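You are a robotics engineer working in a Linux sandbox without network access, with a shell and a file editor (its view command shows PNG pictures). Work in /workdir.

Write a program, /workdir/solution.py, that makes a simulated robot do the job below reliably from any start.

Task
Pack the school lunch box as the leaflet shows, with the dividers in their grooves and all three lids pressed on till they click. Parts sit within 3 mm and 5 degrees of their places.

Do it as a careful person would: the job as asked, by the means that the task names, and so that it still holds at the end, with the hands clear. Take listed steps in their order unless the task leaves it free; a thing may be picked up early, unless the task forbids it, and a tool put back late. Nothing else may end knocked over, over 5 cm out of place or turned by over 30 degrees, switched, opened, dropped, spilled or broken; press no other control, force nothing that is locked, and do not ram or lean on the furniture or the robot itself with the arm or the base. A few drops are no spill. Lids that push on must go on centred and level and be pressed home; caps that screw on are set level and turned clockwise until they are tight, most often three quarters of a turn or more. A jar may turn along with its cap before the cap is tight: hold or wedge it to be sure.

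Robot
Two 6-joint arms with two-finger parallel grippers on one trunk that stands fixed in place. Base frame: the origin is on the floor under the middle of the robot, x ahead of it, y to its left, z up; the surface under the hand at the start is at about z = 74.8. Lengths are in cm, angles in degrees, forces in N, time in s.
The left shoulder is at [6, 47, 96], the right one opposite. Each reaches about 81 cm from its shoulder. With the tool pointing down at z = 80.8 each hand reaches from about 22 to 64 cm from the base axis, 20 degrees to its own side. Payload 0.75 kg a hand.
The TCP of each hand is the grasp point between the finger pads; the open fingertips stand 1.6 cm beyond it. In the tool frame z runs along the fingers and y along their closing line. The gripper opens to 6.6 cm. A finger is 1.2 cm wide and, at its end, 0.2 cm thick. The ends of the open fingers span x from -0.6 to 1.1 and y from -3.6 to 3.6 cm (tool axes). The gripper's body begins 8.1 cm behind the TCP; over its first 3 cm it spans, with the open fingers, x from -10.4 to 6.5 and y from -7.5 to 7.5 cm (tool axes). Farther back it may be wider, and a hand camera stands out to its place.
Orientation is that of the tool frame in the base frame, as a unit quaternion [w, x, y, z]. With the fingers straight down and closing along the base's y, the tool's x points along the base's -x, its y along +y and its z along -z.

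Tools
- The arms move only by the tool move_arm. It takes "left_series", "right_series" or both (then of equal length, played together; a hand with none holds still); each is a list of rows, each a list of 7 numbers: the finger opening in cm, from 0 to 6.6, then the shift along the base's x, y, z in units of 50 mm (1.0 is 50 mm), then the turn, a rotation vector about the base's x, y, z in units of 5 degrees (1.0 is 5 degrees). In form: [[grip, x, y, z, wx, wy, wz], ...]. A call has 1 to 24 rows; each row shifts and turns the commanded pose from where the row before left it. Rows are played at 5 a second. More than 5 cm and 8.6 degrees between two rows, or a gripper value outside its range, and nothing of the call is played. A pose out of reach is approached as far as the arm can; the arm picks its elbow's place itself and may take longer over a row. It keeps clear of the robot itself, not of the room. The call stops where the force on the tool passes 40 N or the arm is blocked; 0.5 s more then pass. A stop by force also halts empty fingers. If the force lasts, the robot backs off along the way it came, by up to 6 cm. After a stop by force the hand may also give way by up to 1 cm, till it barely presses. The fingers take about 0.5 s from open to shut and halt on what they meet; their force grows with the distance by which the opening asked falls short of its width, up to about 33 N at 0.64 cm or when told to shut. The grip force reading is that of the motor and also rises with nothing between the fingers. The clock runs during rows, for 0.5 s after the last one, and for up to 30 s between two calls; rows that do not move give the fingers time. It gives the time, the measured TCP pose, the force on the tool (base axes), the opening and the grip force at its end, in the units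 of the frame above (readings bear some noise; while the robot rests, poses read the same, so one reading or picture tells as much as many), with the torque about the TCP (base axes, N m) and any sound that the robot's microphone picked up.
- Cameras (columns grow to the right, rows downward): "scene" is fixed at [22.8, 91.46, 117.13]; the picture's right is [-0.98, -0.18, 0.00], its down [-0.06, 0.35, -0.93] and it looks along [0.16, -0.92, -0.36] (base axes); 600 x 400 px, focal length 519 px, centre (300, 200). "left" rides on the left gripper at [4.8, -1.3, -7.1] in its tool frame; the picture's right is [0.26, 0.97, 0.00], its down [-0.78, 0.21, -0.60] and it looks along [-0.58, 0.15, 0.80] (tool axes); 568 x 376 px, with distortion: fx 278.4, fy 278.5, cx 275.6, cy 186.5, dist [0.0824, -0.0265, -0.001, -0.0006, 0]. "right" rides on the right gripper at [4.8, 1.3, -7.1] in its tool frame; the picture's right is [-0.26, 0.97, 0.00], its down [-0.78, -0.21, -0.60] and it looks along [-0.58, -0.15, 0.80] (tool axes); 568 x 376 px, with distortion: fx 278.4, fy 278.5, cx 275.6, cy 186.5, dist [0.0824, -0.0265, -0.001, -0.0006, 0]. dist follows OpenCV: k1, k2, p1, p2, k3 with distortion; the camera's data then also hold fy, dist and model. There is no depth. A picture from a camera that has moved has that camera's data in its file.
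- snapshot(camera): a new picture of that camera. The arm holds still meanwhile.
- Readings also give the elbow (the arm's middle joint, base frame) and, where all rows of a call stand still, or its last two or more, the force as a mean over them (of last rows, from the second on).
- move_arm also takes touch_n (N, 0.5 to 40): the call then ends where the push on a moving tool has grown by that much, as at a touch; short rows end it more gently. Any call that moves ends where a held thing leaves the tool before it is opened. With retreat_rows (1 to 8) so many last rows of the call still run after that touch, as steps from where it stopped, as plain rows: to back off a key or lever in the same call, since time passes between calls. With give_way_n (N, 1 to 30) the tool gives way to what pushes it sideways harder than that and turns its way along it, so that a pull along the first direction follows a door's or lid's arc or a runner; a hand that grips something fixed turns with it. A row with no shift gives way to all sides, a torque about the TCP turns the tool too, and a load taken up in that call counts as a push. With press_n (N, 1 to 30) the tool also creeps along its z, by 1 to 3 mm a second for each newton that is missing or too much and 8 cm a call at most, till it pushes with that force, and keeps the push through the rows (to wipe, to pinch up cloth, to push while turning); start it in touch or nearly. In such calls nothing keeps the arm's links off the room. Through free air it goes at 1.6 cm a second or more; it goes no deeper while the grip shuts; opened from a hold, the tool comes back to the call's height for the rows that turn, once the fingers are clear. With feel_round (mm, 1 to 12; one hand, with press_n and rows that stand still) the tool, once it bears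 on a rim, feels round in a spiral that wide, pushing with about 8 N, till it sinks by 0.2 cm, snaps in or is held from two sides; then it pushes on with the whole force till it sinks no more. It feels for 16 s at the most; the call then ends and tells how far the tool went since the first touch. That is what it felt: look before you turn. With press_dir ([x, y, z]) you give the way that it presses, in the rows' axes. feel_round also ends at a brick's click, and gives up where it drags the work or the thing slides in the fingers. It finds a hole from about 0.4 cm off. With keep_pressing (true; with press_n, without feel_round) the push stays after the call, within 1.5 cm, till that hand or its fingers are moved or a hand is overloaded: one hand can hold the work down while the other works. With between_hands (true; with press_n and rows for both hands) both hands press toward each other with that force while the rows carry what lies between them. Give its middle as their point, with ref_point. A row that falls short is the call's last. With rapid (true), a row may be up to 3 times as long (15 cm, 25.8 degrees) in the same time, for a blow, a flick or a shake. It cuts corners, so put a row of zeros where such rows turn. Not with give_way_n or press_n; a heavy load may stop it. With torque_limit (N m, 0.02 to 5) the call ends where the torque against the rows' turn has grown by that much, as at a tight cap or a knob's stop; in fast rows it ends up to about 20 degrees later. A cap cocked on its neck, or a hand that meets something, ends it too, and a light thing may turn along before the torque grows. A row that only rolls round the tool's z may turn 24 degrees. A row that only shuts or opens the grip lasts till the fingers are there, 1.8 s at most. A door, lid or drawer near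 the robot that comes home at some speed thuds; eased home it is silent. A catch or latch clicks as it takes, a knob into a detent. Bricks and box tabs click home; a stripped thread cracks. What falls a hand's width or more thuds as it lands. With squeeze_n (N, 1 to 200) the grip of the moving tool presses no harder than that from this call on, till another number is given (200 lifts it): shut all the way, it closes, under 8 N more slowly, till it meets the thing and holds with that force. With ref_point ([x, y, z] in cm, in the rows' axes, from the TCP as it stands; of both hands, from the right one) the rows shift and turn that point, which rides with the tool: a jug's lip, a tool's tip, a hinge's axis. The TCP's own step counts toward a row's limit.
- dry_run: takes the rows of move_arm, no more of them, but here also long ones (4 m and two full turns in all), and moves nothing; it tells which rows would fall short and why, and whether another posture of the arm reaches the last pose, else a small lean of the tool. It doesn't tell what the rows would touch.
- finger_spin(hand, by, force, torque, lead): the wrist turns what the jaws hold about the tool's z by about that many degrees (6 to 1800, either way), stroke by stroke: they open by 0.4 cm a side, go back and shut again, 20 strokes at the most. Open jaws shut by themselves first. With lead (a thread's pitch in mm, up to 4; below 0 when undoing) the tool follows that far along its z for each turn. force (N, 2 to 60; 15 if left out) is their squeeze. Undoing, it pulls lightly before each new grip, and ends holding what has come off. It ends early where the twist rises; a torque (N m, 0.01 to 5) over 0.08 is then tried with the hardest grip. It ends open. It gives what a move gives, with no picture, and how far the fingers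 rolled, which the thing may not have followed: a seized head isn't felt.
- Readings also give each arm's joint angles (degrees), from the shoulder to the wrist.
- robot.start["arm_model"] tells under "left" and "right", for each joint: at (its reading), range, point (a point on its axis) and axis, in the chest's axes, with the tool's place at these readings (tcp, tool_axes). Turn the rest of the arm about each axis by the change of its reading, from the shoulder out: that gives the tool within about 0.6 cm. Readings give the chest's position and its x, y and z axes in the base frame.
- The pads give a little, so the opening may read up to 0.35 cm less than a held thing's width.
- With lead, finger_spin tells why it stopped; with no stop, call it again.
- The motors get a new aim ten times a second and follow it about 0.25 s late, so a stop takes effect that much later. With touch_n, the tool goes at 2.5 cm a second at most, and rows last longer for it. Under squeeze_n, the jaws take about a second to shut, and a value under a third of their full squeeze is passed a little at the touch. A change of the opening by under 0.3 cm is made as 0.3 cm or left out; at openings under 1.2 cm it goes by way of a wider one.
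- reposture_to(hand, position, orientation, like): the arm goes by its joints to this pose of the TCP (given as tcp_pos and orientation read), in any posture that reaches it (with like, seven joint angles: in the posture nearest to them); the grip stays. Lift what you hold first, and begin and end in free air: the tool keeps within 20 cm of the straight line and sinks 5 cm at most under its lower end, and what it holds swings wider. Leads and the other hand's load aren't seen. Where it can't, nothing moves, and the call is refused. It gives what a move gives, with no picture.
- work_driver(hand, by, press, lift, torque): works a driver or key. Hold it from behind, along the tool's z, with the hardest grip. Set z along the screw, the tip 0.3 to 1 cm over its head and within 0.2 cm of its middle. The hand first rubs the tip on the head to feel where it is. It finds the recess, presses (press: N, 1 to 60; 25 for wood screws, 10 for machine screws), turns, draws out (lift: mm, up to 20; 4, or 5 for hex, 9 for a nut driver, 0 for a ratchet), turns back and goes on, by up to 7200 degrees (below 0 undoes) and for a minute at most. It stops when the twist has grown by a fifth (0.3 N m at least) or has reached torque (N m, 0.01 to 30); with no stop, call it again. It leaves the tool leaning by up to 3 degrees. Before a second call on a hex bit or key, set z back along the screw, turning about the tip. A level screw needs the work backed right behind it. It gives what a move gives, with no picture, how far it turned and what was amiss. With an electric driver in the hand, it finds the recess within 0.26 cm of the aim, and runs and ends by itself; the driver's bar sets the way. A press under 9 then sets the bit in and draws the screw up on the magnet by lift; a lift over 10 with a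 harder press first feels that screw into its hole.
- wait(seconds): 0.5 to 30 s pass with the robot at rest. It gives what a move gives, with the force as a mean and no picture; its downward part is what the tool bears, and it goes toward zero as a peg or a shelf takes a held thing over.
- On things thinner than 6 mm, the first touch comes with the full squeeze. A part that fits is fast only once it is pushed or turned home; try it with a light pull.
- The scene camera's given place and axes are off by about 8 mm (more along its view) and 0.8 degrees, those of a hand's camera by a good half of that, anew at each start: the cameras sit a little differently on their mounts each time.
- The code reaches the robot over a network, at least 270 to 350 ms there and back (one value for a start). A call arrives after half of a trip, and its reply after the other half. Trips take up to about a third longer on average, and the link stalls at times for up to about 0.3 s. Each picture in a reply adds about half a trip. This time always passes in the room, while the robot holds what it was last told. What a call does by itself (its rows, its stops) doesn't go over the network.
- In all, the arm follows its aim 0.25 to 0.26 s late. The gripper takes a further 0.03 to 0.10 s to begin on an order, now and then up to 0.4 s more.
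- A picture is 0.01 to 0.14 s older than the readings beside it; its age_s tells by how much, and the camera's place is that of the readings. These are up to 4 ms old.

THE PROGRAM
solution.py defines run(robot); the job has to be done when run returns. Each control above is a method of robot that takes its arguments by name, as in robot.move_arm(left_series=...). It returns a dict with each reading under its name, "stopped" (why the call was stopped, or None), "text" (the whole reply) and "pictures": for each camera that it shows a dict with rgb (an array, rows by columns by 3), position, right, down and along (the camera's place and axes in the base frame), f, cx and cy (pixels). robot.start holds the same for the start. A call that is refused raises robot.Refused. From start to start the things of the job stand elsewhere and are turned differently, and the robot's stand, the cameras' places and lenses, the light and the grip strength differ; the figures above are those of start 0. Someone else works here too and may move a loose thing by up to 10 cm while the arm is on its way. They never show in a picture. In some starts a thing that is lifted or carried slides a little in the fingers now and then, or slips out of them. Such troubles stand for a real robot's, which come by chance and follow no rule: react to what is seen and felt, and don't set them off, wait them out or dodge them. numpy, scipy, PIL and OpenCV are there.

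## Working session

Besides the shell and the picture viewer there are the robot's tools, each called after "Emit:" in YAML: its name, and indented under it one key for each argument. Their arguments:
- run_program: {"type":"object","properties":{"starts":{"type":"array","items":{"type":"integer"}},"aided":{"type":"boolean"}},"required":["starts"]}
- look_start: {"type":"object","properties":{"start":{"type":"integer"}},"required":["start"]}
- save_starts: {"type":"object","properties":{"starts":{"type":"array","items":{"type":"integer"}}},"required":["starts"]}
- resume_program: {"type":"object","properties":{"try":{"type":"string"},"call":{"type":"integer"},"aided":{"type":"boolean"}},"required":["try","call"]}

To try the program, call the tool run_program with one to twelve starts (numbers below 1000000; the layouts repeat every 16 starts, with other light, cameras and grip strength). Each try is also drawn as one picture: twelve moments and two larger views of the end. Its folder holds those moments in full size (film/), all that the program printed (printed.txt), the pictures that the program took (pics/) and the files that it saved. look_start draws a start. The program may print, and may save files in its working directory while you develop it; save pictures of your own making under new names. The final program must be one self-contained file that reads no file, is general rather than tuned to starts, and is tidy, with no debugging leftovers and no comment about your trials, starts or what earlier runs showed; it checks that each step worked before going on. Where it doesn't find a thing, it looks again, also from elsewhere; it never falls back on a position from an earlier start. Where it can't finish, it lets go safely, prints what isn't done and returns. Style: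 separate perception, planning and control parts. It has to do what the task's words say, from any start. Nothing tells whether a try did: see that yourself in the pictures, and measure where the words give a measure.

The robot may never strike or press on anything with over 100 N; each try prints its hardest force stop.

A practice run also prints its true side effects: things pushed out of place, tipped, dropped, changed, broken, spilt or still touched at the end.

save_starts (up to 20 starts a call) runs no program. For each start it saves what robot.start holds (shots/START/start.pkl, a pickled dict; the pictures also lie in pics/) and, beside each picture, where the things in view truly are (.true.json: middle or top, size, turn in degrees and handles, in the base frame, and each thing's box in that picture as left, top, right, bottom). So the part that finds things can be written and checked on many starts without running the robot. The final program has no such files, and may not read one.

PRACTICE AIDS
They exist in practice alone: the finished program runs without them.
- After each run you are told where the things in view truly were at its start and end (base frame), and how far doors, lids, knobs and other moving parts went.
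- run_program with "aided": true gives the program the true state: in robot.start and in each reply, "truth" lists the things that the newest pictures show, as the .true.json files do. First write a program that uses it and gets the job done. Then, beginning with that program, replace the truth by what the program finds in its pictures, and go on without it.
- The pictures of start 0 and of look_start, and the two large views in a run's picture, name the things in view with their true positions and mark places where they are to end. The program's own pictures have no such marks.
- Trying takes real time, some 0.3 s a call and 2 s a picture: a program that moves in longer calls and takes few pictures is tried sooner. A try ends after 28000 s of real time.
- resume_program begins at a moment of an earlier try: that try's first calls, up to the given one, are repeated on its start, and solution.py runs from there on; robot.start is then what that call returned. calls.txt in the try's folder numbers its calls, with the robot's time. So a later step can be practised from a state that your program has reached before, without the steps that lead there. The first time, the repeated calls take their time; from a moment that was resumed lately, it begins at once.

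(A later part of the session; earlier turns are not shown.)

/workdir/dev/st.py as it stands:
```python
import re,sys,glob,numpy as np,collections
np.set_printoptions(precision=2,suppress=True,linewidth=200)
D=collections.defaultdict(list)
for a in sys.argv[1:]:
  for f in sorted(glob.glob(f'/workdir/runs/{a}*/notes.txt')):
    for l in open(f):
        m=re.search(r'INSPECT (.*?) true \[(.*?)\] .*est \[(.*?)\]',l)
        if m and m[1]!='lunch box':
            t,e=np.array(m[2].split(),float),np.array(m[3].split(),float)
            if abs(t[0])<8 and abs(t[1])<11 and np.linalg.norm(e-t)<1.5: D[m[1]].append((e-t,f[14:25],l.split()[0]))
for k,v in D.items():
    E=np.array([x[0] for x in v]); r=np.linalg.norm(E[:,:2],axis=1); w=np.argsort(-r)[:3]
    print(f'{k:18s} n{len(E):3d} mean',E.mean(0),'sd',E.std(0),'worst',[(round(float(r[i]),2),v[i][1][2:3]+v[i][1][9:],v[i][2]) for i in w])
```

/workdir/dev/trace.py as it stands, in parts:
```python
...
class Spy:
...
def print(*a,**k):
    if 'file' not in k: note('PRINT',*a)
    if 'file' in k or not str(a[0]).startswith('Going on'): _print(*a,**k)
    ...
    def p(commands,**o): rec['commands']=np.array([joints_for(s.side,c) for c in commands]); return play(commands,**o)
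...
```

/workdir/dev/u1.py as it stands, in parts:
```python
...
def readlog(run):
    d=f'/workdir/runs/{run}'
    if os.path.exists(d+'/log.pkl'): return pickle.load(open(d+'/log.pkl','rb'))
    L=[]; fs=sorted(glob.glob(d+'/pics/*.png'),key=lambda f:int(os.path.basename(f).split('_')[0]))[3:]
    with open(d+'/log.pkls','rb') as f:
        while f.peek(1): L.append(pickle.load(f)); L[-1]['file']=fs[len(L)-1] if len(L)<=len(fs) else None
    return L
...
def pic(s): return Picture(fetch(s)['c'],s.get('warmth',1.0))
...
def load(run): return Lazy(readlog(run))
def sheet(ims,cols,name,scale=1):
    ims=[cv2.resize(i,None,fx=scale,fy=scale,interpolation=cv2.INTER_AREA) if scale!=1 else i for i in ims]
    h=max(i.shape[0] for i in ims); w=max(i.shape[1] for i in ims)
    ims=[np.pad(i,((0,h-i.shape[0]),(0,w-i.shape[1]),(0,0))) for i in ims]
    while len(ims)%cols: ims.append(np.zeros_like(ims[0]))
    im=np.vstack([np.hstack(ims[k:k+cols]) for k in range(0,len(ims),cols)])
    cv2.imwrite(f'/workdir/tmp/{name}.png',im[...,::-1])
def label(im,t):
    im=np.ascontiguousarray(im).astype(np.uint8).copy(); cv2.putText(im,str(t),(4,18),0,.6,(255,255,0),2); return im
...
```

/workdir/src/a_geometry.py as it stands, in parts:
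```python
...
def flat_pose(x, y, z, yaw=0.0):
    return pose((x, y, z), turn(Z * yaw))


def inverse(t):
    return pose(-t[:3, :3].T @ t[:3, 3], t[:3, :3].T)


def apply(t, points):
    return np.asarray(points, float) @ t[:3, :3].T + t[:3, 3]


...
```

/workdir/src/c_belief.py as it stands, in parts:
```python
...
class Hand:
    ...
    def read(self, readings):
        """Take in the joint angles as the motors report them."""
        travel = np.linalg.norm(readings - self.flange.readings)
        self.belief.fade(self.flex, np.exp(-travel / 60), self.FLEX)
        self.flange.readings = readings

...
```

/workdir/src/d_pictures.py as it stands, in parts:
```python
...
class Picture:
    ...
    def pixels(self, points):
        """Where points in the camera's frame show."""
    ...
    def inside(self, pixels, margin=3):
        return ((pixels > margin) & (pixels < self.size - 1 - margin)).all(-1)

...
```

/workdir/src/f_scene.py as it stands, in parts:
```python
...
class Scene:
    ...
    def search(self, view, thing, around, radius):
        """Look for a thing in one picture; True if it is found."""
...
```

```bash
cd /workdir; python3 dev/st.py 019; grep -h "INSPECT\|LETGO" runs/019_start95/notes.txt | sed 's/  */ /g' | sed -n 8,60p | cut -c1-130; grep -h "satsuma" runs/019_start76/notes.txt | sed 's/  */ /g' | tail -12 | cut -c1-150
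```

```text
long divider       n 19 mean [ 0.04 -0.01  0.04] sd [0.09 0.23 0.02] worst [(0.37, '995', '133'), (0.34, '972', '93'), (0.32, '983', '122')]
short divider      n 18 mean [ 0.09 -0.01 -0.02] sd [0.07 0.21 0.01] worst [(0.46, '995', '210'), (0.45, '974', '131'), (0.29, '976', '152')]
freezer block      n 10 mean [ 0.08  0.   -0.05] sd [0.05 0.03 0.03] worst [(0.15, '983', '211'), (0.14, '960', '286'), (0.12, '988', '200')]
sandwich           n 41 mean [ 0.05 -0.02 -0.09] sd [0.05 0.04 0.05] worst [(0.21, '983', '234'), (0.15, '983', '253'), (0.14, '983', '556')]
purple pot         n 11 mean [ 0.05 -0.03 -0.04] sd [0.04 0.04 0.01] worst [(0.15, '983', '375'), (0.11, '995', '380'), (0.08, '972', '291')]
yellow pot         n 15 mean [-0.01  0.09 -0.05] sd [0.05 0.05 0.02] worst [(0.21, '972', '339'), (0.18, '972', '358'), (0.16, '960', '416')]
purple pot lid     n 18 mean [-0.01 -0.02  0.01] sd [0.04 0.06 0.05] worst [(0.11, '960', '498'), (0.11, '972', '384'), (0.11, '995', '451')]
closed purple pot  n 25 mean [-0.03 -0.01  0.3 ] sd [0.06 0.05 0.03] worst [(0.13, '972', '547'), (0.13, '972', '404'), (0.12, '977', '396')]
yellow pot lid     n 18 mean [-0.08  0.   -0.01] sd [0.05 0.04 0.03] worst [(0.15, '988', '438'), (0.15, '974', '386'), (0.14, '972', '461')]
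closed yellow pot  n 22 mean [-0.08  0.01  0.32] sd [0.05 0.05 0.04] worst [(0.19, '972', '551'), (0.18, '972', '465'), (0.16, '960', '588')]
muffin             n 18 mean [ 0.05 -0.04 -0.07] sd [0.05 0.05 0.03] worst [(0.16, '995', '532'), (0.13, '976', '582'), (0.12, '974', '447')]
satsuma            n 19 mean [ 0.   -0.02 -0.  ] sd [0.04 0.04 0.01] worst [(0.09, '974', '470'), (0.09, '983', '552'), (0.08, '974', '495')]
box lid            n 19 mean [-0.07 -0.04 -0.03] sd [0.1  0.09 0.12] worst [(0.39, '976', '654'), (0.21, '960', '702'), (0.19, '995', '644')]
 203 830 LETGO short divider fall 0.00 true [ 0.1 -7. 2.5] foot 0.4 y-1 t0 est [ 0.15 -7.45 2.53] y-90.2 t0.5
 210 851 INSPECT short divider true [ 0.1 -7. 2.4] foot 0.4 y0 t0 est [ 0.14 -7.46 2.38] y-90.4 t0.1
 228 926 LETGO freezer block fall 2.55 true [0. 0. 3.7] foot 2.8 y-90 t1 est [0.06 0.02 3.66] y0.1 t0.2
 236 952 INSPECT freezer block true [-0.1 0. 1.2] foot 0.4 y-90 t0 est [ 0.01 -0.04 1.15] y-0.3 t0.7
 252 1005 LETGO sandwich fall 0.30 true [3.4 0.1 3.5] foot 2.0 y-90 t1 est [3.42 0. 3.54] y0.2 t0.2
 260 1031 INSPECT sandwich true [3.5 0. 3.4] foot 2.0 y-89 t0 est [ 3.58 -0.03 3.31] y0.1 t0.2
 324 1363 LETGO sandwich fall 0.20 true [-3.3 -0.1 3.6] foot 2.1 y90 t1 est [-3.43 -0.05 3.53] y179.8 t0.3
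 337 1409 INSPECT sandwich true [-3.3 0. 3.4] foot 2.0 y90 t0 est [-3.3 -0.03 3.29] y179.8 t0.0
 344 1428 LETGO sandwich fall 0.00 true [-3.5 0. 3.4] foot 2.0 y90 t0 est [-3.46 0.01 3.39] y-0.0 t0.2
 356 1473 INSPECT sandwich true [-3.4 0. 3.4] foot 2.0 y90 t0 est [-3.4 -0.03 3.27] y-0.4 t0.1
 372 1528 LETGO purple pot fall 0.00 true [3.8 7.3 2.9] foot 0.4 y-63 t0 est [3.81 7.21 2.99] y60.4 t0.2
 380 1554 INSPECT purple pot true [3.8 7.2 2.9] foot 0.4 y-63 t0 est [3.88 7.12 2.85] y60.4 t0.1
 399 1625 LETGO yellow pot fall 0.00 true [-3.5 6.9 2.9] foot 0.4 y-15 t1 est [-3.69 7.07 2.9 ] y59.9 t0.2
 407 1652 INSPECT yellow pot true [-3.5 6.9 2.9] foot 0.4 y-15 t0 est [-3.55 7.01 2.86] y59.9 t0.3
 422 1690 LETGO yellow pot fall 0.00 true [-3.8 7.1 2.9] foot 0.4 y-15 t0 est [-3.82 7.13 2.87] y-59.9 t0.1
 429 1710 INSPECT yellow pot true [-3.8 7.1 2.9] foot 0.4 y-15 t0 est [-3.81 7.16 2.83] y-59.9 t0.0
 444 1758 LETGO purple pot lid fall 0.00 true [3.9 7.3 5.5] foot 4.9 y1 t1 est [3.85 7.21 5.62] y60.4 t0.1
 451 1783 INSPECT purple pot lid true [3.9 7.3 5.5] foot 4.9 y1 t0 est [3.92 7.19 5.52] y60.4 t0.2
 464 1822 INSPECT purple pot lid true [3.9 7.3 5.4] foot 4.8 y1 t0 est [3.89 7.24 5.53] y60.5 t0.9
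 468 1840 INSPECT closed purple pot true [3.9 7.3 2.9] foot 0.4 y-62 t0 est [3.9 7.23 3.26] y60.4 t0.2
 483 1889 LETGO yellow pot lid fall 0.00 true [-3.8 7.1 5.5] foot 4.9 y-59 t1 est [-3.83 7.09 5.53] y60.6 t0.3
 490 1913 INSPECT yellow pot lid true [-3.8 7.1 5.5] foot 4.9 y-58 t0 est [-3.78 7.04 5.42] y60.6 t0.6
 506 1957 INSPECT yellow pot lid true [-3.8 7.1 5.4] foot 4.8 y-58 t0 est [-3.86 7.12 5.42] y60.7 t0.8
 510 1974 INSPECT closed yellow pot true [-3.8 7.1 2.9] foot 0.4 y-15 t0 est [-3.84 7.15 3.15] y-59.8 t0.5
 524 2023 LETGO muffin fall 0.52 true [ 3.9 -7. 3.1] foot 0.7 y-45 t1 est [ 3.86 -7.12 3.23] y59.9 t0.1
 532 2048 INSPECT muffin true [ 3.78 -7.07 2.7 ] foot 0.4 y-45 t0 est [ 3.93 -7.11 2.65] y59.8 t0.0
 545 2096 LETGO satsuma fall 1.16 true [-3.72 -6.94 3.5 ] foot 1.4 y-119 t1 est [-3.73 -7.08 3.74] y45.2 t0.2
 553 2122 INSPECT satsuma true [-3.7 -7.1 2.4] foot 0.4 y-119 t0 est [-3.69 -7.14 2.41] y45.1 t0.0
 557 2139 INSPECT sandwich true [3.5 0. 3.4] foot 2.0 y-89 t0 est [ 3.61 -0.04 3.41] y0.0 t0.8
 565 2176 INSPECT sandwich true [-3.5 -0.1 3.4] foot 2.0 y90 t0 est [-3.44 -0.07 3.28] y-0.5 t1.9
 569 2194 INSPECT closed purple pot true [3.9 7.3 2.9] foot 0.4 y-62 t0 est [3.91 7.23 3.27] y60.4 t0.5
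 573 2211 INSPECT closed yellow pot true [-3.8 7.1 2.9] foot 0.4 y-15 t0 est [-3.85 7.11 3.16] y-59.9 t0.6
 577 2230 INSPECT muffin true [ 3.8 -7. 2.7] foot 0.4 y-46 t0 est [ 3.89 -7.08 2.65] y59.8 t0.2
 581 2248 INSPECT satsuma true [-3.7 -7.1 2.4] foot 0.4 y-119 t0 est [-3.71 -7.12 2.43] y45.2 t0.1
 603 2311 LETGO box lid fall 0.00 true [ 0.3 -0.1 6.9] foot 4.3 y-89 t1 est [ 0.15 -0.08 6.84] y-89.4 t0.4
 609 2331 INSPECT box lid true [0.3 0. 6.8] foot 3.9 y-89 t2 est [0.36 0.04 6.44] y-89.7 t1.2
 622 2370 LETGO box lid fall 0.00 true [ 0. -0.1 6.7] foot 4.1 y-90 t0 est [-0.05 -0. 6.56] y90.1 t0.1
 629 2396 INSPECT box lid true [0. 0. 6.4] foot 3.9 y-89 t0 est [ 0.07 -0.08 6.37] y90.0 t0.6
 644 2436 INSPECT box lid true [0. 0. 6.3] foot 3.8 y-90 t0 est [ 0.04 -0.19 6.27] y90.0 t1.2
 594 1826 #272 r satsuma True 90/119 v1.00 true [-3.55 -7.23 10.2 ] foot 8.1 y-60 t0 est [-3.79 -7.24 10.35] y45.7 t0.1
 594 1826 #273 l satsuma True 29/30 v0.73 true [-3.55 -7.23 10.2 ] foot 8.1 y-60 t0 est [-3.77 -7.24 10.34] y45.7 t0.1
 595 1831 #274 r satsuma True 97/118 v0.98 true [-3.55 -7.23 6.9 ] foot 4.8 y-61 t0 est [-3.73 -7.24 7.03] y45.1 t0.4
 595 1831 #275 l satsuma True 29/29 v0.72 true [-3.55 -7.23 6.9 ] foot 4.8 y-61 t0 est [-3.71 -7.23 7.02] y45.1 t0.4
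 596 1834 #276 r satsuma True 98/118 v0.98 true [-3.55 -7.13 7. ] foot 4.9 y-61 t0 est [-3.7 -7.14 7.14] y45.2 t0.2
 596 1834 #277 l satsuma True 29/29 v0.72 true [-3.55 -7.13 7. ] foot 4.9 y-61 t0 est [-3.69 -7.13 7.14] y45.2 t0.1
 597 1838 #278 r satsuma True 83/111 v0.94 true [-3.75 -7.24 4.5 ] foot 2.4 y-61 t1 est [-3.83 -7.18 4.67] y44.7 t0.4
 598 1842 LETGO satsuma fall 1.74 true [-3.75 -7.24 3.8 ] foot 1.8 y-61 t0 est [-3.86 -7.21 3.97] y44.9 t0.2
 606 1870 INSPECT satsuma true [-3.88 -6.97 2.4 ] foot 0.4 y-61 t0 est [-3.91 -7.03 2.38] y44.9 t0.0
 606 1870 DONE satsuma true [-3.88 -6.97 2.4 ] foot 0.4 y-61 t0 est [-3.91 -7.03 2.38] y44.9 t0.0
 627 1959 INSPECT satsuma true [-3.88 -6.97 2.4 ] foot 0.4 y-61 t0 est [-3.89 -7.01 2.36] y44.9 t0.1
 627 1959 DONE satsuma true [-3.88 -6.97 2.4 ] foot 0.4 y-61 t0 est [-3.89 -7.01 2.36] y44.9 t0.1
```

```bash
cd /workdir; cat > dev/jolt.py <<'E'
exec(open('/workdir/dev/u1.py').read())
import re
N=('freezer block','sandwich quarter','yellow snack pot','purple snack pot','satsuma','chocolate muffin')
for a in sys.argv[1:]:
  for d in sorted(glob.glob(f'/workdir/runs/{a}*')):
    t=open(d+'/notes.txt').read(); m=re.search(r'(\d+) +\d+ +take box lid',t); p=re.search(r'(\d+) +\d+ +press box lid',t)
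    if not (m and p): continue
    L=readlog(d[14:])
    def state(call):
        T=[s for s in L if s['call']<=call][-1]['truth']
        if not T: return None
        b=T['teal lunch box'][0]; B=flat_pose(*b['centre'][:2],74.8,b['yaw']+90)
        P=np.array([sorted(T[n],key=lambda t:t['centre'][0])[k]['centre'] for n in N for k in range(-min(2 if n[:4]=='sand' else 1,len(T[n])),0)])
        return B,apply(inverse(B),P)[:,:2]
    S=[state(int(m[1])),state(int(p[1])),state(1e9)]
    if S[0] is None: continue
    out=[]
    for (A,x),(B,y) in zip(S,S[1:]):
        out.append(f'box {np.linalg.norm(A[:2,3]-B[:2,3]):.1f} mean {(y-x).mean(0)} max {np.linalg.norm(y-x,axis=1).max():.2f}' if x.shape==y.shape else '?')
    print(d[14:],'seats',t.count(' seat '),len(re.findall('LETGO box lid',t)),' | '.join(out))
E
python3 dev/jolt.py 016 017_start4[5-9] 017_start5 018_start65 019
```

```text
016_start32 seats 1 1 box 0.2 mean [ 0. -0.] max 0.14 | box 0.1 mean [-0.   -0.06] max 0.10
016_start34 seats 1 1 box 0.0 mean [0. 0.] max 0.00 | box 0.2 mean [-0.06  0.01] max 0.14
016_start36 seats 1 1 box 0.1 mean [ 0.03 -0.03] max 0.14 | box 0.1 mean [-0.06  0.  ] max 0.10
016_start37 seats 1 1 box 0.1 mean [-0.02 -0.07] max 0.14 | box 0.1 mean [0.   0.03] max 0.10
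016_start38 seats 1 1 box 0.1 mean [ 0.   -0.03] max 0.10 | box 0.2 mean [-0.03  0.01] max 0.10
016_start39 seats 3 1 box 0.1 mean [0.04 0.07] max 0.14 | box 0.2 mean [-0.06  0.  ] max 0.10
016_start43 seats 1 1 box 0.1 mean [ 0.   -0.06] max 0.10 | box 0.2 mean [-0.07 -0.  ] max 0.10
017_start45 seats 1 1 box 0.0 mean [ 0.   -0.01] max 0.10 | box 0.0 mean [0. 0.] max 0.00
017_start46 seats 1 1 box 0.0 mean [0. 0.] max 0.00 | box 0.2 mean [ 0.06 -0.  ] max 0.10
017_start47 seats 1 1 box 0.0 mean [-0.01  0.04] max 0.14 | box 0.2 mean [0.03 0.03] max 0.14
017_start48 seats 1 1 box 0.0 mean [0.01 0.  ] max 0.10 | box 0.2 mean [-0.07 -0.06] max 0.14
017_start49 seats 2 2 box 0.0 mean [-0.01  0.06] max 0.10 | box 0.2 mean [-0.01 -0.09] max 0.14
017_start54 seats 3 1 box 0.1 mean [-0.02 -0.04] max 0.14 | box 0.2 mean [0.02 0.06] max 0.14
017_start57 seats 1 1 box 0.1 mean [-0.   0.1] max 0.10 | box 0.1 mean [ 0.  -0.1] max 0.10
017_start59 seats 3 1 box 0.0 mean [ 0.01 -0.01] max 0.51 | box 0.4 mean [-0.03  0.  ] max 0.10
018_start65 seats 1 1 box 0.0 mean [0. 0.] max 0.00 | box 0.0 mean [-0.04  0.09] max 0.14
019_start60 seats 1 1 box 0.1 mean [0.01 0.07] max 0.14 | box 0.2 mean [-0.01 -0.09] max 0.14
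019_start67 seats 1 1 box 0.1 mean [ 0.08 -0.06] max 0.14 | box 0.2 mean [-0.06  0.02] max 0.14
019_start72 seats 5 1 box 3.3 mean [ 0.14 -0.4 ] max 1.28 | box 0.1 mean [-0.  0.] max 0.00
019_start74 seats 1 1 box 0.1 mean [-0.01 -0.01] max 0.10 | box 0.1 mean [-0.03 -0.06] max 0.14
019_start76 seats 1 1 box 0.0 mean [0. 0.] max 0.00 | box 0.0 mean [-0.03  0.07] max 0.14
019_start77 seats 1 1 box 0.1 mean [ 0.06 -0.09] max 0.14 | box 0.4 mean [-0.04  0.07] max 0.14
019_start83 seats 1 1 box 0.2 mean [0.06 0.03] max 0.14 | box 0.2 mean [-0.03 -0.03] max 0.10
019_start88 seats 1 1 box 0.0 mean [ 0.03 -0.  ] max 0.10 | box 0.1 mean [-0.07  0.  ] max 0.10
019_start95 seats 2 2 box 0.3 mean [-0.1  -0.07] max 0.22 | box 0.3 mean [-0.01  0.07] max 0.10
```

```bash
cd /workdir; cat > dev/v1.py <<'E'
# crops round a true thing in a range of pictures: v1.py RUN "name" x y a b
exec(open('/workdir/dev/u1.py').read())
L=load(sys.argv[1]); xy=np.array(sys.argv[3:5],float); ims=[]
T=next(s['truth'] for s in L if any(np.linalg.norm(t['centre'][:2]-xy)<3 for t in s['truth'].get(sys.argv[2],[])))
t=min(T[sys.argv[2]],key=lambda t:np.linalg.norm(t['centre'][:2]-xy)); print(t)
for i in range(int(sys.argv[5]),int(sys.argv[6])):
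    s=L[i]; p=pic(s); a=apply(inverse(s['cam']),np.array(t['centre']))
    x=p.pixels(a)
    if a[2]>3 and p.inside(x,0):
        r=7*278/a[2]; k=140/r; M=np.array([[k,0,140-k*x[0]],[0,k,140-k*x[1]]])
        ims.append(label(cv2.warpAffine(p.rgb,M,(280,280),flags=cv2.INTER_CUBIC),f'{i} d{a[2]:.0f}'))
sheet(ims[:18],6,'a')
E
python3 dev/v1.py 019_start95 "sandwich quarter" 31 -50.7 8 39
```

```text
{'name': 'sandwich quarter', 'centre': [31.0, -50.7, 77.2], 'size': [5.2, 6.2, 2.8], 'yaw': 134.0, 'tilt': 14, 'foot_top_z': [74.8, 79.5]}
```

View /workdir/tmp/a.png

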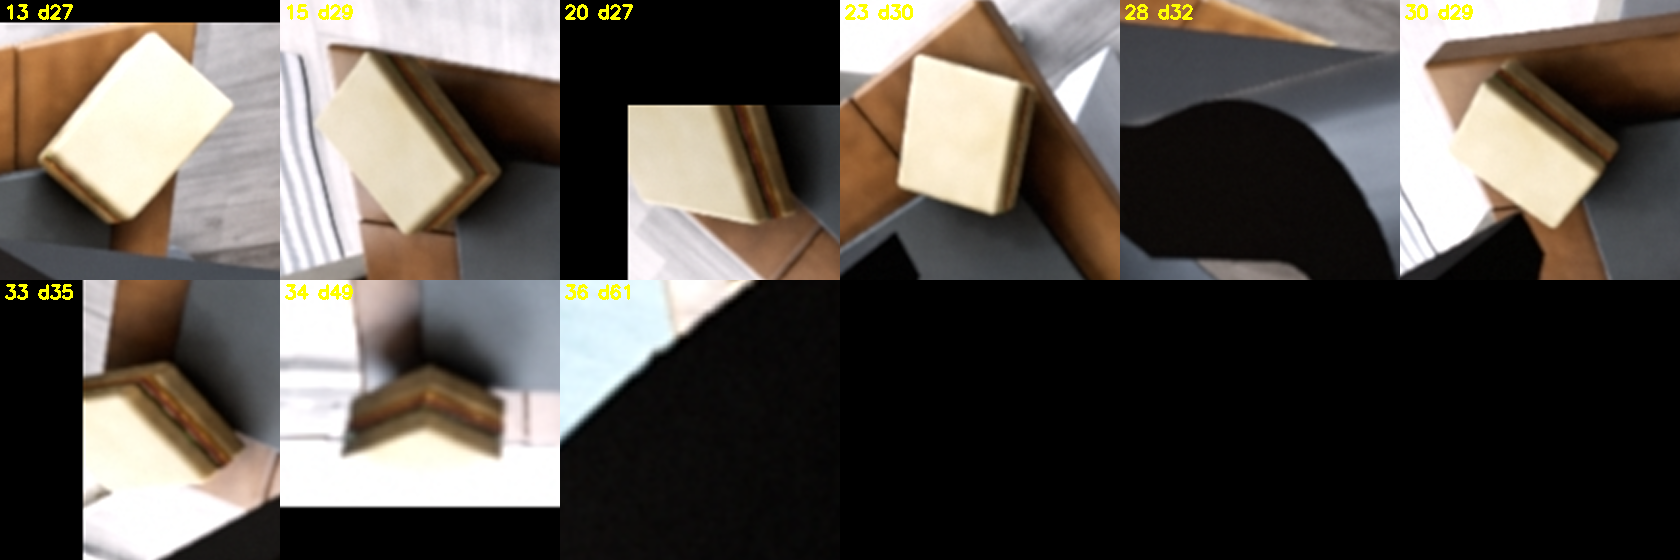

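```bash
cd /workdir && ls && wc -l src/*.py && ls runs | tail -20
```

```text
backup
dev
notes.txt
pics
runs
shots
solution.py
src
src_old
start0
tmp
truths.txt
view
   168 src/a_geometry.py
   121 src/b_kinematics.py
   151 src/c_belief.py
   210 src/d_pictures.py
   133 src/e_things.py
   446 src/f_scene.py
   553 src/g_planning.py
   156 src/h_control.py
   481 src/i_skills.py
   304 src/j_job.py
  2723 total
018_start67
018_start72
018_start74
018_start75
018_start76
018_start77
018_start79
018_start83
018_start88
018_start90
019_start60
019_start67
019_start72
019_start74
019_start75
019_start76
019_start77
019_start83
019_start88
019_start95
```

```bash
cd /workdir && cat src/i_skills.py
```

```text
# =============================================================================
# Control: looking, taking, setting down and pressing
# =============================================================================
class Trouble(Exception):
    """A step didn't work out."""


class Stuck(Trouble):
    """There is no plan for a move."""


class Hopeless(Exception):
    """The job can't be finished."""


def other(side):
    return SIDES[1 - SIDES.index(side)]


class Mover:
    """Moves the two arms about without touching anything, and takes their pictures."""

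    def __init__(self, robot, scene):
        self.robot, self.scene = robot, scene
        self.arms = {side: Arm(robot, hand) for side, hand in scene.hands.items()}

    def check(self, arm, stopped):
        if stopped and "left the tool" in stopped and arm.hand.held:
            self.miss_load(arm)
        if stopped:
            raise Trouble(f"the {arm.side} arm was stopped ({stopped})")

    def miss_load(self, arm):
        """The held thing is gone: it will have to be looked for."""
        thing, arm.hand.held = arm.hand.held, None
        self.scene.belief.attach(thing, None)
        thing.lose()
        raise Trouble(f"the {thing.kind.name} slipped out of the fingers")

    def go(self, arm, tool, pace=1.0):
        self.check(arm, arm.go(tool, pace))

    def arrive(self, arm, tool, pace, free=True, tolerance=0.12):
        """Go to a pose, and again while the readings tell that the soft joints fell short of it."""
        for _ in range(4):
            self.check(arm, arm.go(tool, pace, free=free))
            miss = (arm.pose - tool)[:3, 3]
            if np.linalg.norm(miss[:2]) < tolerance and abs(miss[2]) < (0.2 if free else 0.4):
                return
        if free and np.linalg.norm(miss) > 0.6:
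            raise Trouble(f"the {arm.side} hand doesn't get to its aim")

    def cruising_height(self, arm, tool):
        """The TCP's height at which the hand and its load pass over everything."""
        tops = [apply(thing.pose, thing.kind.wire)[:, 2].max() for thing in self.scene.known()
                if not self.scene.holder(thing)]
        points = np.vstack([solid.corners for solid in gripper(OPEN)])
        if arm.hand.held:
            points = np.vstack([points, apply(arm.hand.held.local, arm.hand.held.kind.wire)])
        return max(tops + [TABLE + 6.2]) + 1.8 - (points @ tool[2, :3]).min()

    def rise(self, arm, height=0.0):
        height = max(height, self.cruising_height(arm, arm.pose))
        stopped = arm.pose[2, 3] < height - 0.5 and arm.go(shifted(arm.pose, Z * (height - arm.pose[2, 3])), 1.5)
        if arm.adrift and arm.pose[2, 3] > height - 3:
            arm.anchor()
        self.check(arm, stopped)

    def make_ready(self, arm):
        """Lift a hand clear and, if it is empty, open it so that its camera sees well."""
        self.rise(arm)
        if not arm.hand.held and arm.grip < OPEN:
            arm.set_grip(OPEN, squeeze_n=200)

    def travel(self, arm, tool):
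        """Go up, over and down to a pose; the other arm makes way if it has to."""
        height = max(self.cruising_height(arm, arm.pose), self.cruising_height(arm, tool))
        self.rise(arm, height)
        over = shifted(tool, Z * max(0, height - tool[2, 3]))
        idle = self.arms[other(arm.side)]
        if not self.keeps_off(arm, (self.route(arm, over) or []) + [tool]):
            self.park(idle)
        self.fly(arm, over)
        if over[2, 3] > tool[2, 3]:
            self.go(arm, tool, 1.5)

    def keeps_off(self, arm, path):
        idle = self.arms[other(arm.side)]
        return all(arms_apart(arm.side, step, idle.side, idle.pose) for step in path[::-2])

    def route(self, arm, goal):
        """A free way to a pose: the direct one, a curved one, one that draws the hand in first or a higher one; or None."""
        obstacles, home = Obstacles(self.scene), SHOULDERS[arm.side] + (32, -8 * np.sign(SHOULDERS[arm.side][1]), 0)
        for (share, lift), bulge in itertools.product([(0, 0), (0.25, 0), (0.5, 0), (0.25, 6), (0.6, 8), (1, 10)], (0, 9)):
            ends = [shifted(end, share * (home - end[:3, 3]) * [1, 1, 0] + Z * lift) for end in (arm.pose, goal)]
            middle = sweep(arm.side, *ends, bulge)
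            if middle and all(obstacles.clearance(step, OPEN) > 0.3 for step in middle[1:-1:2]):
                path = line(arm.pose, ends[0])[:-1] + middle + line(ends[1], goal)[1:]
                if np.abs(np.diff([joints_for(arm.side, step) for step in path], axis=0)).max() < 60:
                    return path
        return None

    def fly(self, arm, goal):
        path = self.route(arm, goal)
        if path is None:
            raise Trouble(f"the {arm.side} arm has no free way")
        self.check(arm, arm.follow(path, 2.5 if arm.hand.held else 3.5))

    def park(self, arm):
        home = plan_park(arm.hand)
        if gap(arm.pose, home)[0] > 2:
            self.rise(arm)
            self.fly(arm, home)

    def view(self, arm):
        picture = Picture(self.robot.snapshot(camera=arm.side)["pictures"][arm.side], arm.hand.warmth)
        arm.read_camera(picture)
        self.scene.belief.doubt(arm.hand.flex, [0.03, 0.03, 0.03, 0.06, 0.06, 0.06])
        return View(self.scene, picture, arm.hand.camera)

    def view_from(self, arm, tool):
        """The view from a pose, or None if the arm can't get there."""
        if (posture_cost(arm.side, tool, 0) > 4 or tool[2, 3] < self.cruising_height(arm, tool) + 1
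                or Obstacles(self.scene).clearance(tool, OPEN) < 1):
            return None
        self.make_ready(arm)
        if self.route(arm, tool) is None:
            return None
        self.travel(arm, tool)
        return self.view(arm)


class Surveyor:
    """Finds the things, and how the arms' readings are off."""
    ROUND_THE_BOX = [(34, 5, 10), (26, 37, 5), (26, -38, 10), (30, -13, -10), (24, 0, 25), (32, 42, 22),
                     (27, 17, -5), (30, -53, 20), (33, -23, 25), (34, 0, 25), (30, 17, 28), (38, 0, 25),
                     (37, 20, 30), (37, -20, 30), (43, 0, 22), (43, 30, 25), (43, -30, 25)]

    def __init__(self, mover):
        self.mover, self.scene = mover, mover.scene
        self.middle = None

    def begin(self):
        for arm in self.mover.arms.values():
            self.mover.park(arm)
        first = self.find_box()
        for side in (first, other(first)):
            self.calibrate(self.mover.arms[side])
        self.middle = self.scene.box.place
        table_map, views, kept = TableMap(), self.views(self.scene.parts), []
        for view, target in views:
            table_map.add(view)
            kept.append((view, target))
            if len(kept) > 5 and self.scene.settle_mats(table_map):
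                census = Census(self.scene, self.scene.parts)
                return any(census.add(*entry) for entry in itertools.chain(kept, views))
        raise Trouble("the board and the tray aren't to be seen")

    def find_box(self):
        box = self.scene.box
        box.sightings = 0
        for (x, y), swing, side in itertools.product([(46, 0), (46, 20), (46, -20), (58, 0), (34, 0)], (0, 35), SIDES):
            arm = self.mover.arms[side]
            view = self.mover.view_from(arm, viewpoint(arm.hand, np.array([x, y, TABLE]), 42, swing, 12, 150))
            if view and self.scene.search(view, box, np.array([x, y]), 35):
                return side
        raise Trouble("the box isn't to be seen")

    def calibrate(self, arm):
        """Pictures of the box from several sides tell the camera's colour cast, and where it and the fingers truly are."""
        pictures, warmths, located = [], [], False
        for distance, swing, lean in self.ROUND_THE_BOX:
            view = self.mover.view_from(arm, viewpoint(arm.hand, self.scene.box.place + Z, distance, swing, lean))
            if view:
                if self.scene.follow(view, self.scene.box):
                    warmths.append(view.warmth())
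                    arm.hand.warmth = np.median(warmths)
                pictures.append(view.picture)
                located = located or (len(pictures) > 3 and self.scene.locate_fingers(arm.hand, pictures))
            if len(warmths) > 4 and located:
                return
        if len(warmths) < 2:
            raise Trouble(f"the {arm.side} hand can't be calibrated on the box")

    def views(self, sought, near=None):
        """Frozen views of the table from one place after another, and what each is aimed at."""
        for side, tool, target in plan_views(self.scene, self.middle, near):
            view = self.mover.view_from(self.mover.arms[side], tool)
            if view:
                for thing in [thing for thing in self.scene.tracked() if thing not in sought]:
                    self.scene.track(view, thing)
                yield view.frozen(), target

    def look_for(self, things, near=None):
        """Look till the places of some things are certain, or there is nowhere else to look from."""
        census = Census(self.scene, things)
        any(census.add(*entry) for entry in self.views(things, near))


class Handler:
    """Takes things, sets them down, drags and presses them."""
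    CLOSE_BY = [(24, 0, 0), (26, 0, 12), (30, 0, 20), (36, 0, 25), (42, 0, 25)]

    def __init__(self, mover):
        self.mover, self.scene, self.arms = mover, mover.scene, mover.arms

    @property
    def clicks(self):
        return sum(arm.clicks for arm in self.arms.values())

    def look(self, arm, thing, afresh=False):
        """Track the box, a thing and its neighbours; whether the thing showed, or None if the picture can't tell."""
        view, scene = self.mover.view(arm), self.scene
        near = [part for part in scene.tracked() if np.linalg.norm(part.place - thing.place) < part.kind.radius + 11]
        seen = {part: scene.follow(view, part) for part in dict.fromkeys([scene.box, thing, *near])}
        if afresh and scene.reconsider(view, thing):
            return True
        return seen[thing]

    def inspect(self, thing):
        """Look at a thing from above with the free hands, and from more sides if that leaves doubt."""
        verdicts = []
        for arm in self.arms.values():
            self.mover.make_ready(arm)
            if arm.hand.held:
                self.mover.park(arm)
        for turned, side in itertools.product((0, 45, -45), self.scene.free_sides()):
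            arm = self.arms[side]
            tools = [viewpoint(arm.hand, thing.middle, distance, swing + turned, lean, 150)
                     for distance, swing, lean in self.CLOSE_BY]
            tool = next((tool for tool in tools if posture_cost(arm.side, tool, 0) < 3), None)
            if tool is not None:
                self.mover.travel(arm, tool)
                verdicts.append(self.look(arm, thing))
            if abs(verdicts.count(True) - verdicts.count(False)) > 1:
                break
        if verdicts.count(True) <= verdicts.count(False):
            self.lose(thing)

    def lose(self, thing):
        thing.lose()
        raise Trouble(f"the {thing.kind.name} isn't where it should be")

    def post(self, arm, points):
        """Bring the idle hand to where it can watch, unless it sees well enough already."""
        idle = self.arms[other(arm.side)]
        tool = plan_post(self.scene, idle.hand, arm.hand, points)
        if tool is None:
            self.mover.park(idle)
            return None
        distance, angle = gap(idle.pose, tool)
        if distance > 1.5 or angle > 5:
            self.mover.rise(idle)
            if not self.mover.keeps_off(idle, self.mover.route(idle, tool) or []):
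                self.mover.park(idle)
            self.mover.fly(idle, tool)
        return idle

    def close_in(self, thing, grasp):
        """Bring the open fingers round a thing, looking twice on the way; False if the grasp no longer fits."""
        arm, planned, verdicts = self.arms[grasp.side], grasp.tool_on(thing), []
        thing.grips_tried.append(planned)
        self.mover.rise(arm)
        arm.set_grip(grasp.opening, squeeze_n=200)
        self.mover.travel(arm, shifted(planned, Z * RISE))
        for height in (thing.kind.height + 1.2 - apply(grasp.hold, FINGERTIP)[2], 0):
            verdicts.append(self.look(arm, thing, afresh=not verdicts and thing.kind is LONG_DIVIDER and not thing.parent))
            if verdicts[-1] is False or verdicts == [None, None]:
                self.lose(thing)
            tool = grasp.tool_on(thing)
            distance, angle = gap(tool, planned)
            if distance > 1.5 or angle > 10 or Obstacles(self.scene, [thing]).clearance(tool, grasp.opening) < -0.2:
                return False
            self.mover.arrive(arm, shifted(tool, thing.pose[:3, 2] * height), 1.0)
        return True

    def shut(self, arm, thing, grasp):
        grip = GRIPS[thing.kind]
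        arm.set_grip(0, 9 if grip.squeeze < 20 else 4, squeeze_n=grip.squeeze)
        if not max(grip.width - 0.7 - 0.6 * grip.spare, 0.08) < arm.hand.opening < grip.width + 0.45:
            arm.set_grip(grasp.opening, 4)
            self.lose(thing)

    def take(self, thing, grasp, lift=2.0):
        """Grip a thing and lift it; False if that has to be planned anew."""
        arm = self.arms[grasp.side]
        if not self.close_in(thing, grasp):
            return False
        self.shut(arm, thing, grasp)
        off = step_of(grasp.hold @ inverse(arm.pose) @ thing.pose @ grasp.first_turn) * [1, 0, 1, 0, 1, 0]
        askew = abs(grasp.hold[2, 1])
        self.scene.belief.reset(thing, arm.hand.tool, inverse(grasp.hold) @ nudge(off),
                                [0.12, 0.05 + 1.5 * askew, 0.12, 0.6 + 40 * askew, 1.5, 0.6])
        arm.hand.held = thing
        self.mover.go(arm, shifted(arm.pose, Z * lift), 0.7)
        self.check_hold(arm)
        if lift > 1:
            self.look(arm, thing)
        return True

    def check_hold(self, arm):
        """The opening tells whether the held thing is still there."""
        if arm.hand.opening < max(GRIPS[arm.hand.held.kind].width - 2, 0.05):
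            self.mover.miss_load(arm)

    def watch(self, arm, watcher):
        self.check_hold(arm)
        for viewer in filter(None, (arm, watcher)):
            self.look(viewer, arm.hand.held)

    def servo(self, arm, goal, offset, tolerance, watcher):
        """Bring the held thing to a pose in a goal's frame, by what both cameras show."""
        thing = arm.hand.held
        lever = DEG * thing.kind.radius * (1 if thing.kind.period else 0.5)
        for attempt in range(7):
            self.watch(arm, watcher)
            miss = step_of(inverse(goal.pose @ offset) @ thing.pose)
            if max(np.abs(miss[:2]).max(), abs(miss[2]) / 3, np.abs(miss[3:]).max() * lever) < tolerance * 1.15 ** attempt:
                return
            if np.linalg.norm(miss[:2]) > 1.5:
                break
            self.mover.go(arm, goal.pose @ offset @ inverse(thing.local), 0.5)
        raise Trouble(f"the {thing.kind.name} can't be lined up with its place")

    def carry(self, arm, goal, offset):
        """Take the held thing to a pose in a goal's frame, where the other hand can watch it."""
        thing, box = arm.hand.held, self.scene.box
        for attempt in range(4):
            tool = goal.pose @ offset @ inverse(thing.local)
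            if not within_reach(arm.side, tool):
                break
            self.mover.travel(arm, shifted(tool, Z * max(self.mover.cruising_height(arm, tool) - tool[2, 3], 0)))
            sights = [apply(goal.pose @ offset, thing.kind.wire)] + [apply(box.pose, BOX.wire)] * (thing.kind is BOX_LID)
            watcher = goal.base and self.post(arm, np.vstack(sights)[::10])
            sightings = box.sightings
            self.watch(arm, watcher)
            tool = goal.pose @ offset @ inverse(thing.local)
            if goal.base and box.sightings == sightings and not attempt:
                self.inspect(box)
            elif np.linalg.norm((tool - arm.pose)[:2, 3]) < 1.5:
                self.mover.go(arm, tool)
                return watcher
        raise Trouble(f"the {thing.kind.name} can't be brought to its place")

    def let_go(self, arm, goal, fall):
        """Open the fingers a little and draw them up; the thing is then believed at its goal's height."""
        thing, grip = arm.hand.held, GRIPS[arm.hand.held.kind]
        off = step_of(inverse(goal.pose) @ thing.pose) * [1, 1, 0, 0, 0, 1]
        arm.set_grip(min(grip.release, arm.hand.opening + 1.3), 5)
        arm.hand.held = None
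        slack = 0.12 + 0.1 * fall
        self.scene.belief.reset(thing, goal.base, goal.local @ nudge(off), [slack, slack, 0.06, 0.7, 0.7, 1 + fall])
        self.mover.go(arm, shifted(arm.pose, Z * 3.0), 0.7)
        self.mover.rise(arm)

    def set_down(self, arm, goal, over):
        """Lower the held thing from a height over its goal as far as the fingers fit, and let go."""
        thing, grip = arm.hand.held, GRIPS[arm.hand.held.kind]
        watcher = self.carry(arm, goal, pose(Z * over))
        if goal.base:
            self.servo(arm, goal, pose(Z * over), 0.1 if thing.kind in LIDS else 0.15, watcher)
        fall = min(Obstacles(self.scene).drop(goal.pose @ inverse(thing.local), grip.release), over)
        if goal.base and fall + 0.6 < over and thing.kind not in LIDS:
            self.mover.go(arm, goal.pose @ pose(Z * (fall + 0.5)) @ inverse(thing.local), 0.7)
            self.servo(arm, goal, pose(Z * (fall + 0.5)), 0.1, watcher)
        self.mover.arrive(arm, goal.pose @ pose(Z * (fall + 0.05)) @ inverse(thing.local), 0.4, free=False)
        if goal.base and thing.kind is BOX_LID:
            self.seat(arm, goal, watcher)
        self.let_go(arm, goal, fall)

    def seat(self, arm, goal, watcher):
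        """See that the held lid has gone over the rim all round; if it rides on the rim, work it about a little."""
        lid, round_about = arm.hand.held, ring(0.3, -0.25, 10)
        for _ in range(2):
            self.scene.belief.doubt(self.scene.box, [0.1, 0.1, 0, 0, 0, 0.3])
            self.scene.belief.doubt(lid, [0, 0, 0.05, 0, 0.7, 0])
            self.watch(arm, watcher)
            _, height, _, tilt = goal.miss(lid)
            if height + 8 * tilt * DEG < 0.5:
                return
            tools = [goal.pose @ pose(shift) @ inverse(lid.local) for shift in [*round_about, round_about[0], Z * -0.1]]
            self.mover.check(arm, arm.follow([arm.pose] + tools, 0.12, False))
        raise Trouble(f"the {lid.kind.name} rides on the rim")

    def shift(self, thing, grasp, goal):
        """Put right a thing that stands a little off its goal. The joints' readings are fine enough for so short a way."""
        if self.take(thing, grasp, 0.15):
            arm = self.arms[grasp.side]
            self.mover.arrive(arm, goal.pose @ pose(Z * 0.1) @ inverse(thing.local), 0.4, free=False, tolerance=0.06)
            self.let_go(arm, goal, 0)
            self.inspect(thing)

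    def slot_in(self, arm, slot):
        """Put a divider in its grooves. If it goes in beside them, the next try aims the other way."""
        thing, box = arm.hand.held, self.scene.box
        watcher = self.carry(arm, slot, slot.entry)
        self.servo(arm, slot, slot.entry, 0.1, watcher)
        tools = [slot.pose @ slot.tipped(*step) @ inverse(thing.local) for step in
                 [(0.65, -0.15, 0.7), (0.65, 0.25, 0.7), (0.33, 0.33, 0.75), (0, 0.38, 0.9), (0, 0.33, 1.6)]]
        self.mover.go(arm, tools[0], 0.4)
        self.mover.check(arm, arm.follow([arm.pose] + tools[1:], 0.15, False))
        box.local = shifted(box.local, slot.pose[:3, :3] @ slot.outward * 0.3)
        self.scene.belief.doubt(box, [0.2, 0.2, 0, 0, 0, 0.7])
        self.scene.belief.doubt(thing, [0.05, 0, 0.05, 0, 1.0, 0])
        self.watch(arm, watcher)
        _, asides, heights = slot.ends(thing).T
        if np.ptp(heights) > 0.6 or heights.mean() > slot.RIM - 1.0 or np.abs(asides).max() > 0.42:
            slot.aside = np.clip(slot.aside - np.clip(0.4 * asides.mean(), -0.15, 0.15), -0.35, 0.35)
            raise Trouble(f"the {thing.kind.name} missed its grooves")
        self.mover.check(arm, arm.go(shifted(arm.pose, Z * (0.1 - heights.mean())), 0.5, free=False))
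        self.let_go(arm, slot, 0)

    def drag(self, goal):
        """Slide the box to a goal by one of its walls."""
        box, grasp = self.scene.box, plan_drag(self.scene, goal)
        if grasp is None:
            raise Stuck("the box can't be gripped")
        if not self.close_in(box, grasp):
            return
        arm = self.arms[grasp.side]
        self.shut(arm, box, grasp)
        on_hand = inverse(arm.pose) @ box.pose
        stopped = arm.go(goal @ inverse(on_hand), 0.8, free=False)
        reached = arm.pose @ on_hand
        self.scene.belief.reset(box, None, flat_pose(*reached[:2, 3], TABLE, yaw_of(reached)), Scene.FLAT * [1, 1, 1, 1, 1, 0.6])
        arm.set_grip(grasp.opening, 4)
        self.mover.check(arm, stopped)
        self.inspect(box)

    def touch(self, thing, point):
        """Set the shut fingers of the better arm on a point of a thing's top."""
        plan = plan_touch(self.scene, apply(thing.pose, point), [thing])
        if plan is None:
            raise Trouble(f"the {thing.kind.name} can't be reached with a fingertip")
        arm, on_thing = self.arms[plan[0]], inverse(thing.pose) @ plan[1]
        self.mover.rise(arm)
        arm.set_grip(0, squeeze_n=200)
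        self.mover.travel(arm, shifted(plan[1], Z * 1.5))
        if self.look(arm, thing) is False or gap(thing.pose @ on_thing, plan[1])[0] > 1.5:
            self.lose(thing)
        self.mover.arrive(arm, shifted(thing.pose @ on_thing, Z * 0.4), 0.5)
        self.mover.check(arm, arm.go(shifted(thing.pose @ on_thing, Z * -0.15), 0.3, free=False))
        return arm

    def withdraw(self, arm):
        self.mover.go(arm, shifted(arm.pose, Z * 2.0), 0.7)
        self.mover.make_ready(arm)

    def press(self, lid, forces):
        """Press on the middle of a lid, harder each time, till it clicks."""
        arm, clicks = self.touch(lid, Z * lid.kind.height), self.clicks
        for force in forces:
            if arm.push(force) or self.clicks > clicks:
                break
        self.scene.belief.doubt(lid, [0.1, 0.1, 0.2, 1, 1, 0])
        self.scene.belief.doubt(lid.parent, [0.15, 0.15, 0, 0, 0, 0])
        self.withdraw(arm)

    def slide(self, thing, point, goal, tolerance):
        """Slide a flat thing along under a fingertip on a point of it, till that point is seen over a goal."""
        arm = self.touch(thing, point)
        start = apply(thing.pose, point)
        tip, way = apply(inverse(arm.pose), start), np.linalg.norm(goal.pose[:3, 3] - start)
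        tool, stopped = shifted(arm.pose, Z * -(0.25 + 0.08 * way)), None
        for _ in range(6):
            at, before = apply(thing.pose, point), arm.pose
            shift = (goal.pose[:3, 3] - at) * [1, 1, 0]
            if stopped or np.linalg.norm(shift) < tolerance or np.linalg.norm((apply(before, tip) - at)[:2]) > 1.5:
                break
            shift *= min(4 / np.linalg.norm(shift), 1)
            stopped = arm.follow(line(tool, shifted(tool, shift)), 0.6, False)
            tool, moved = shifted(tool, shift), (arm.pose - before)[:3, 3] * [1, 1, 0]
            thing.local = shifted(thing.local, moved @ (thing.parent.pose[:3, :3] if thing.parent else np.eye(3)))
            self.scene.belief.doubt(thing, Scene.FLAT * [1, 1, 0, 0, 0, 1] * min(0.3 + np.linalg.norm(shift) / 3, 2))
            self.look(arm, thing)
        self.scene.belief.doubt(thing, [0.2, 0.2, 0, 0, 0, 1])
        self.withdraw(arm)
        self.mover.check(arm, stopped)
        self.inspect(thing)
```

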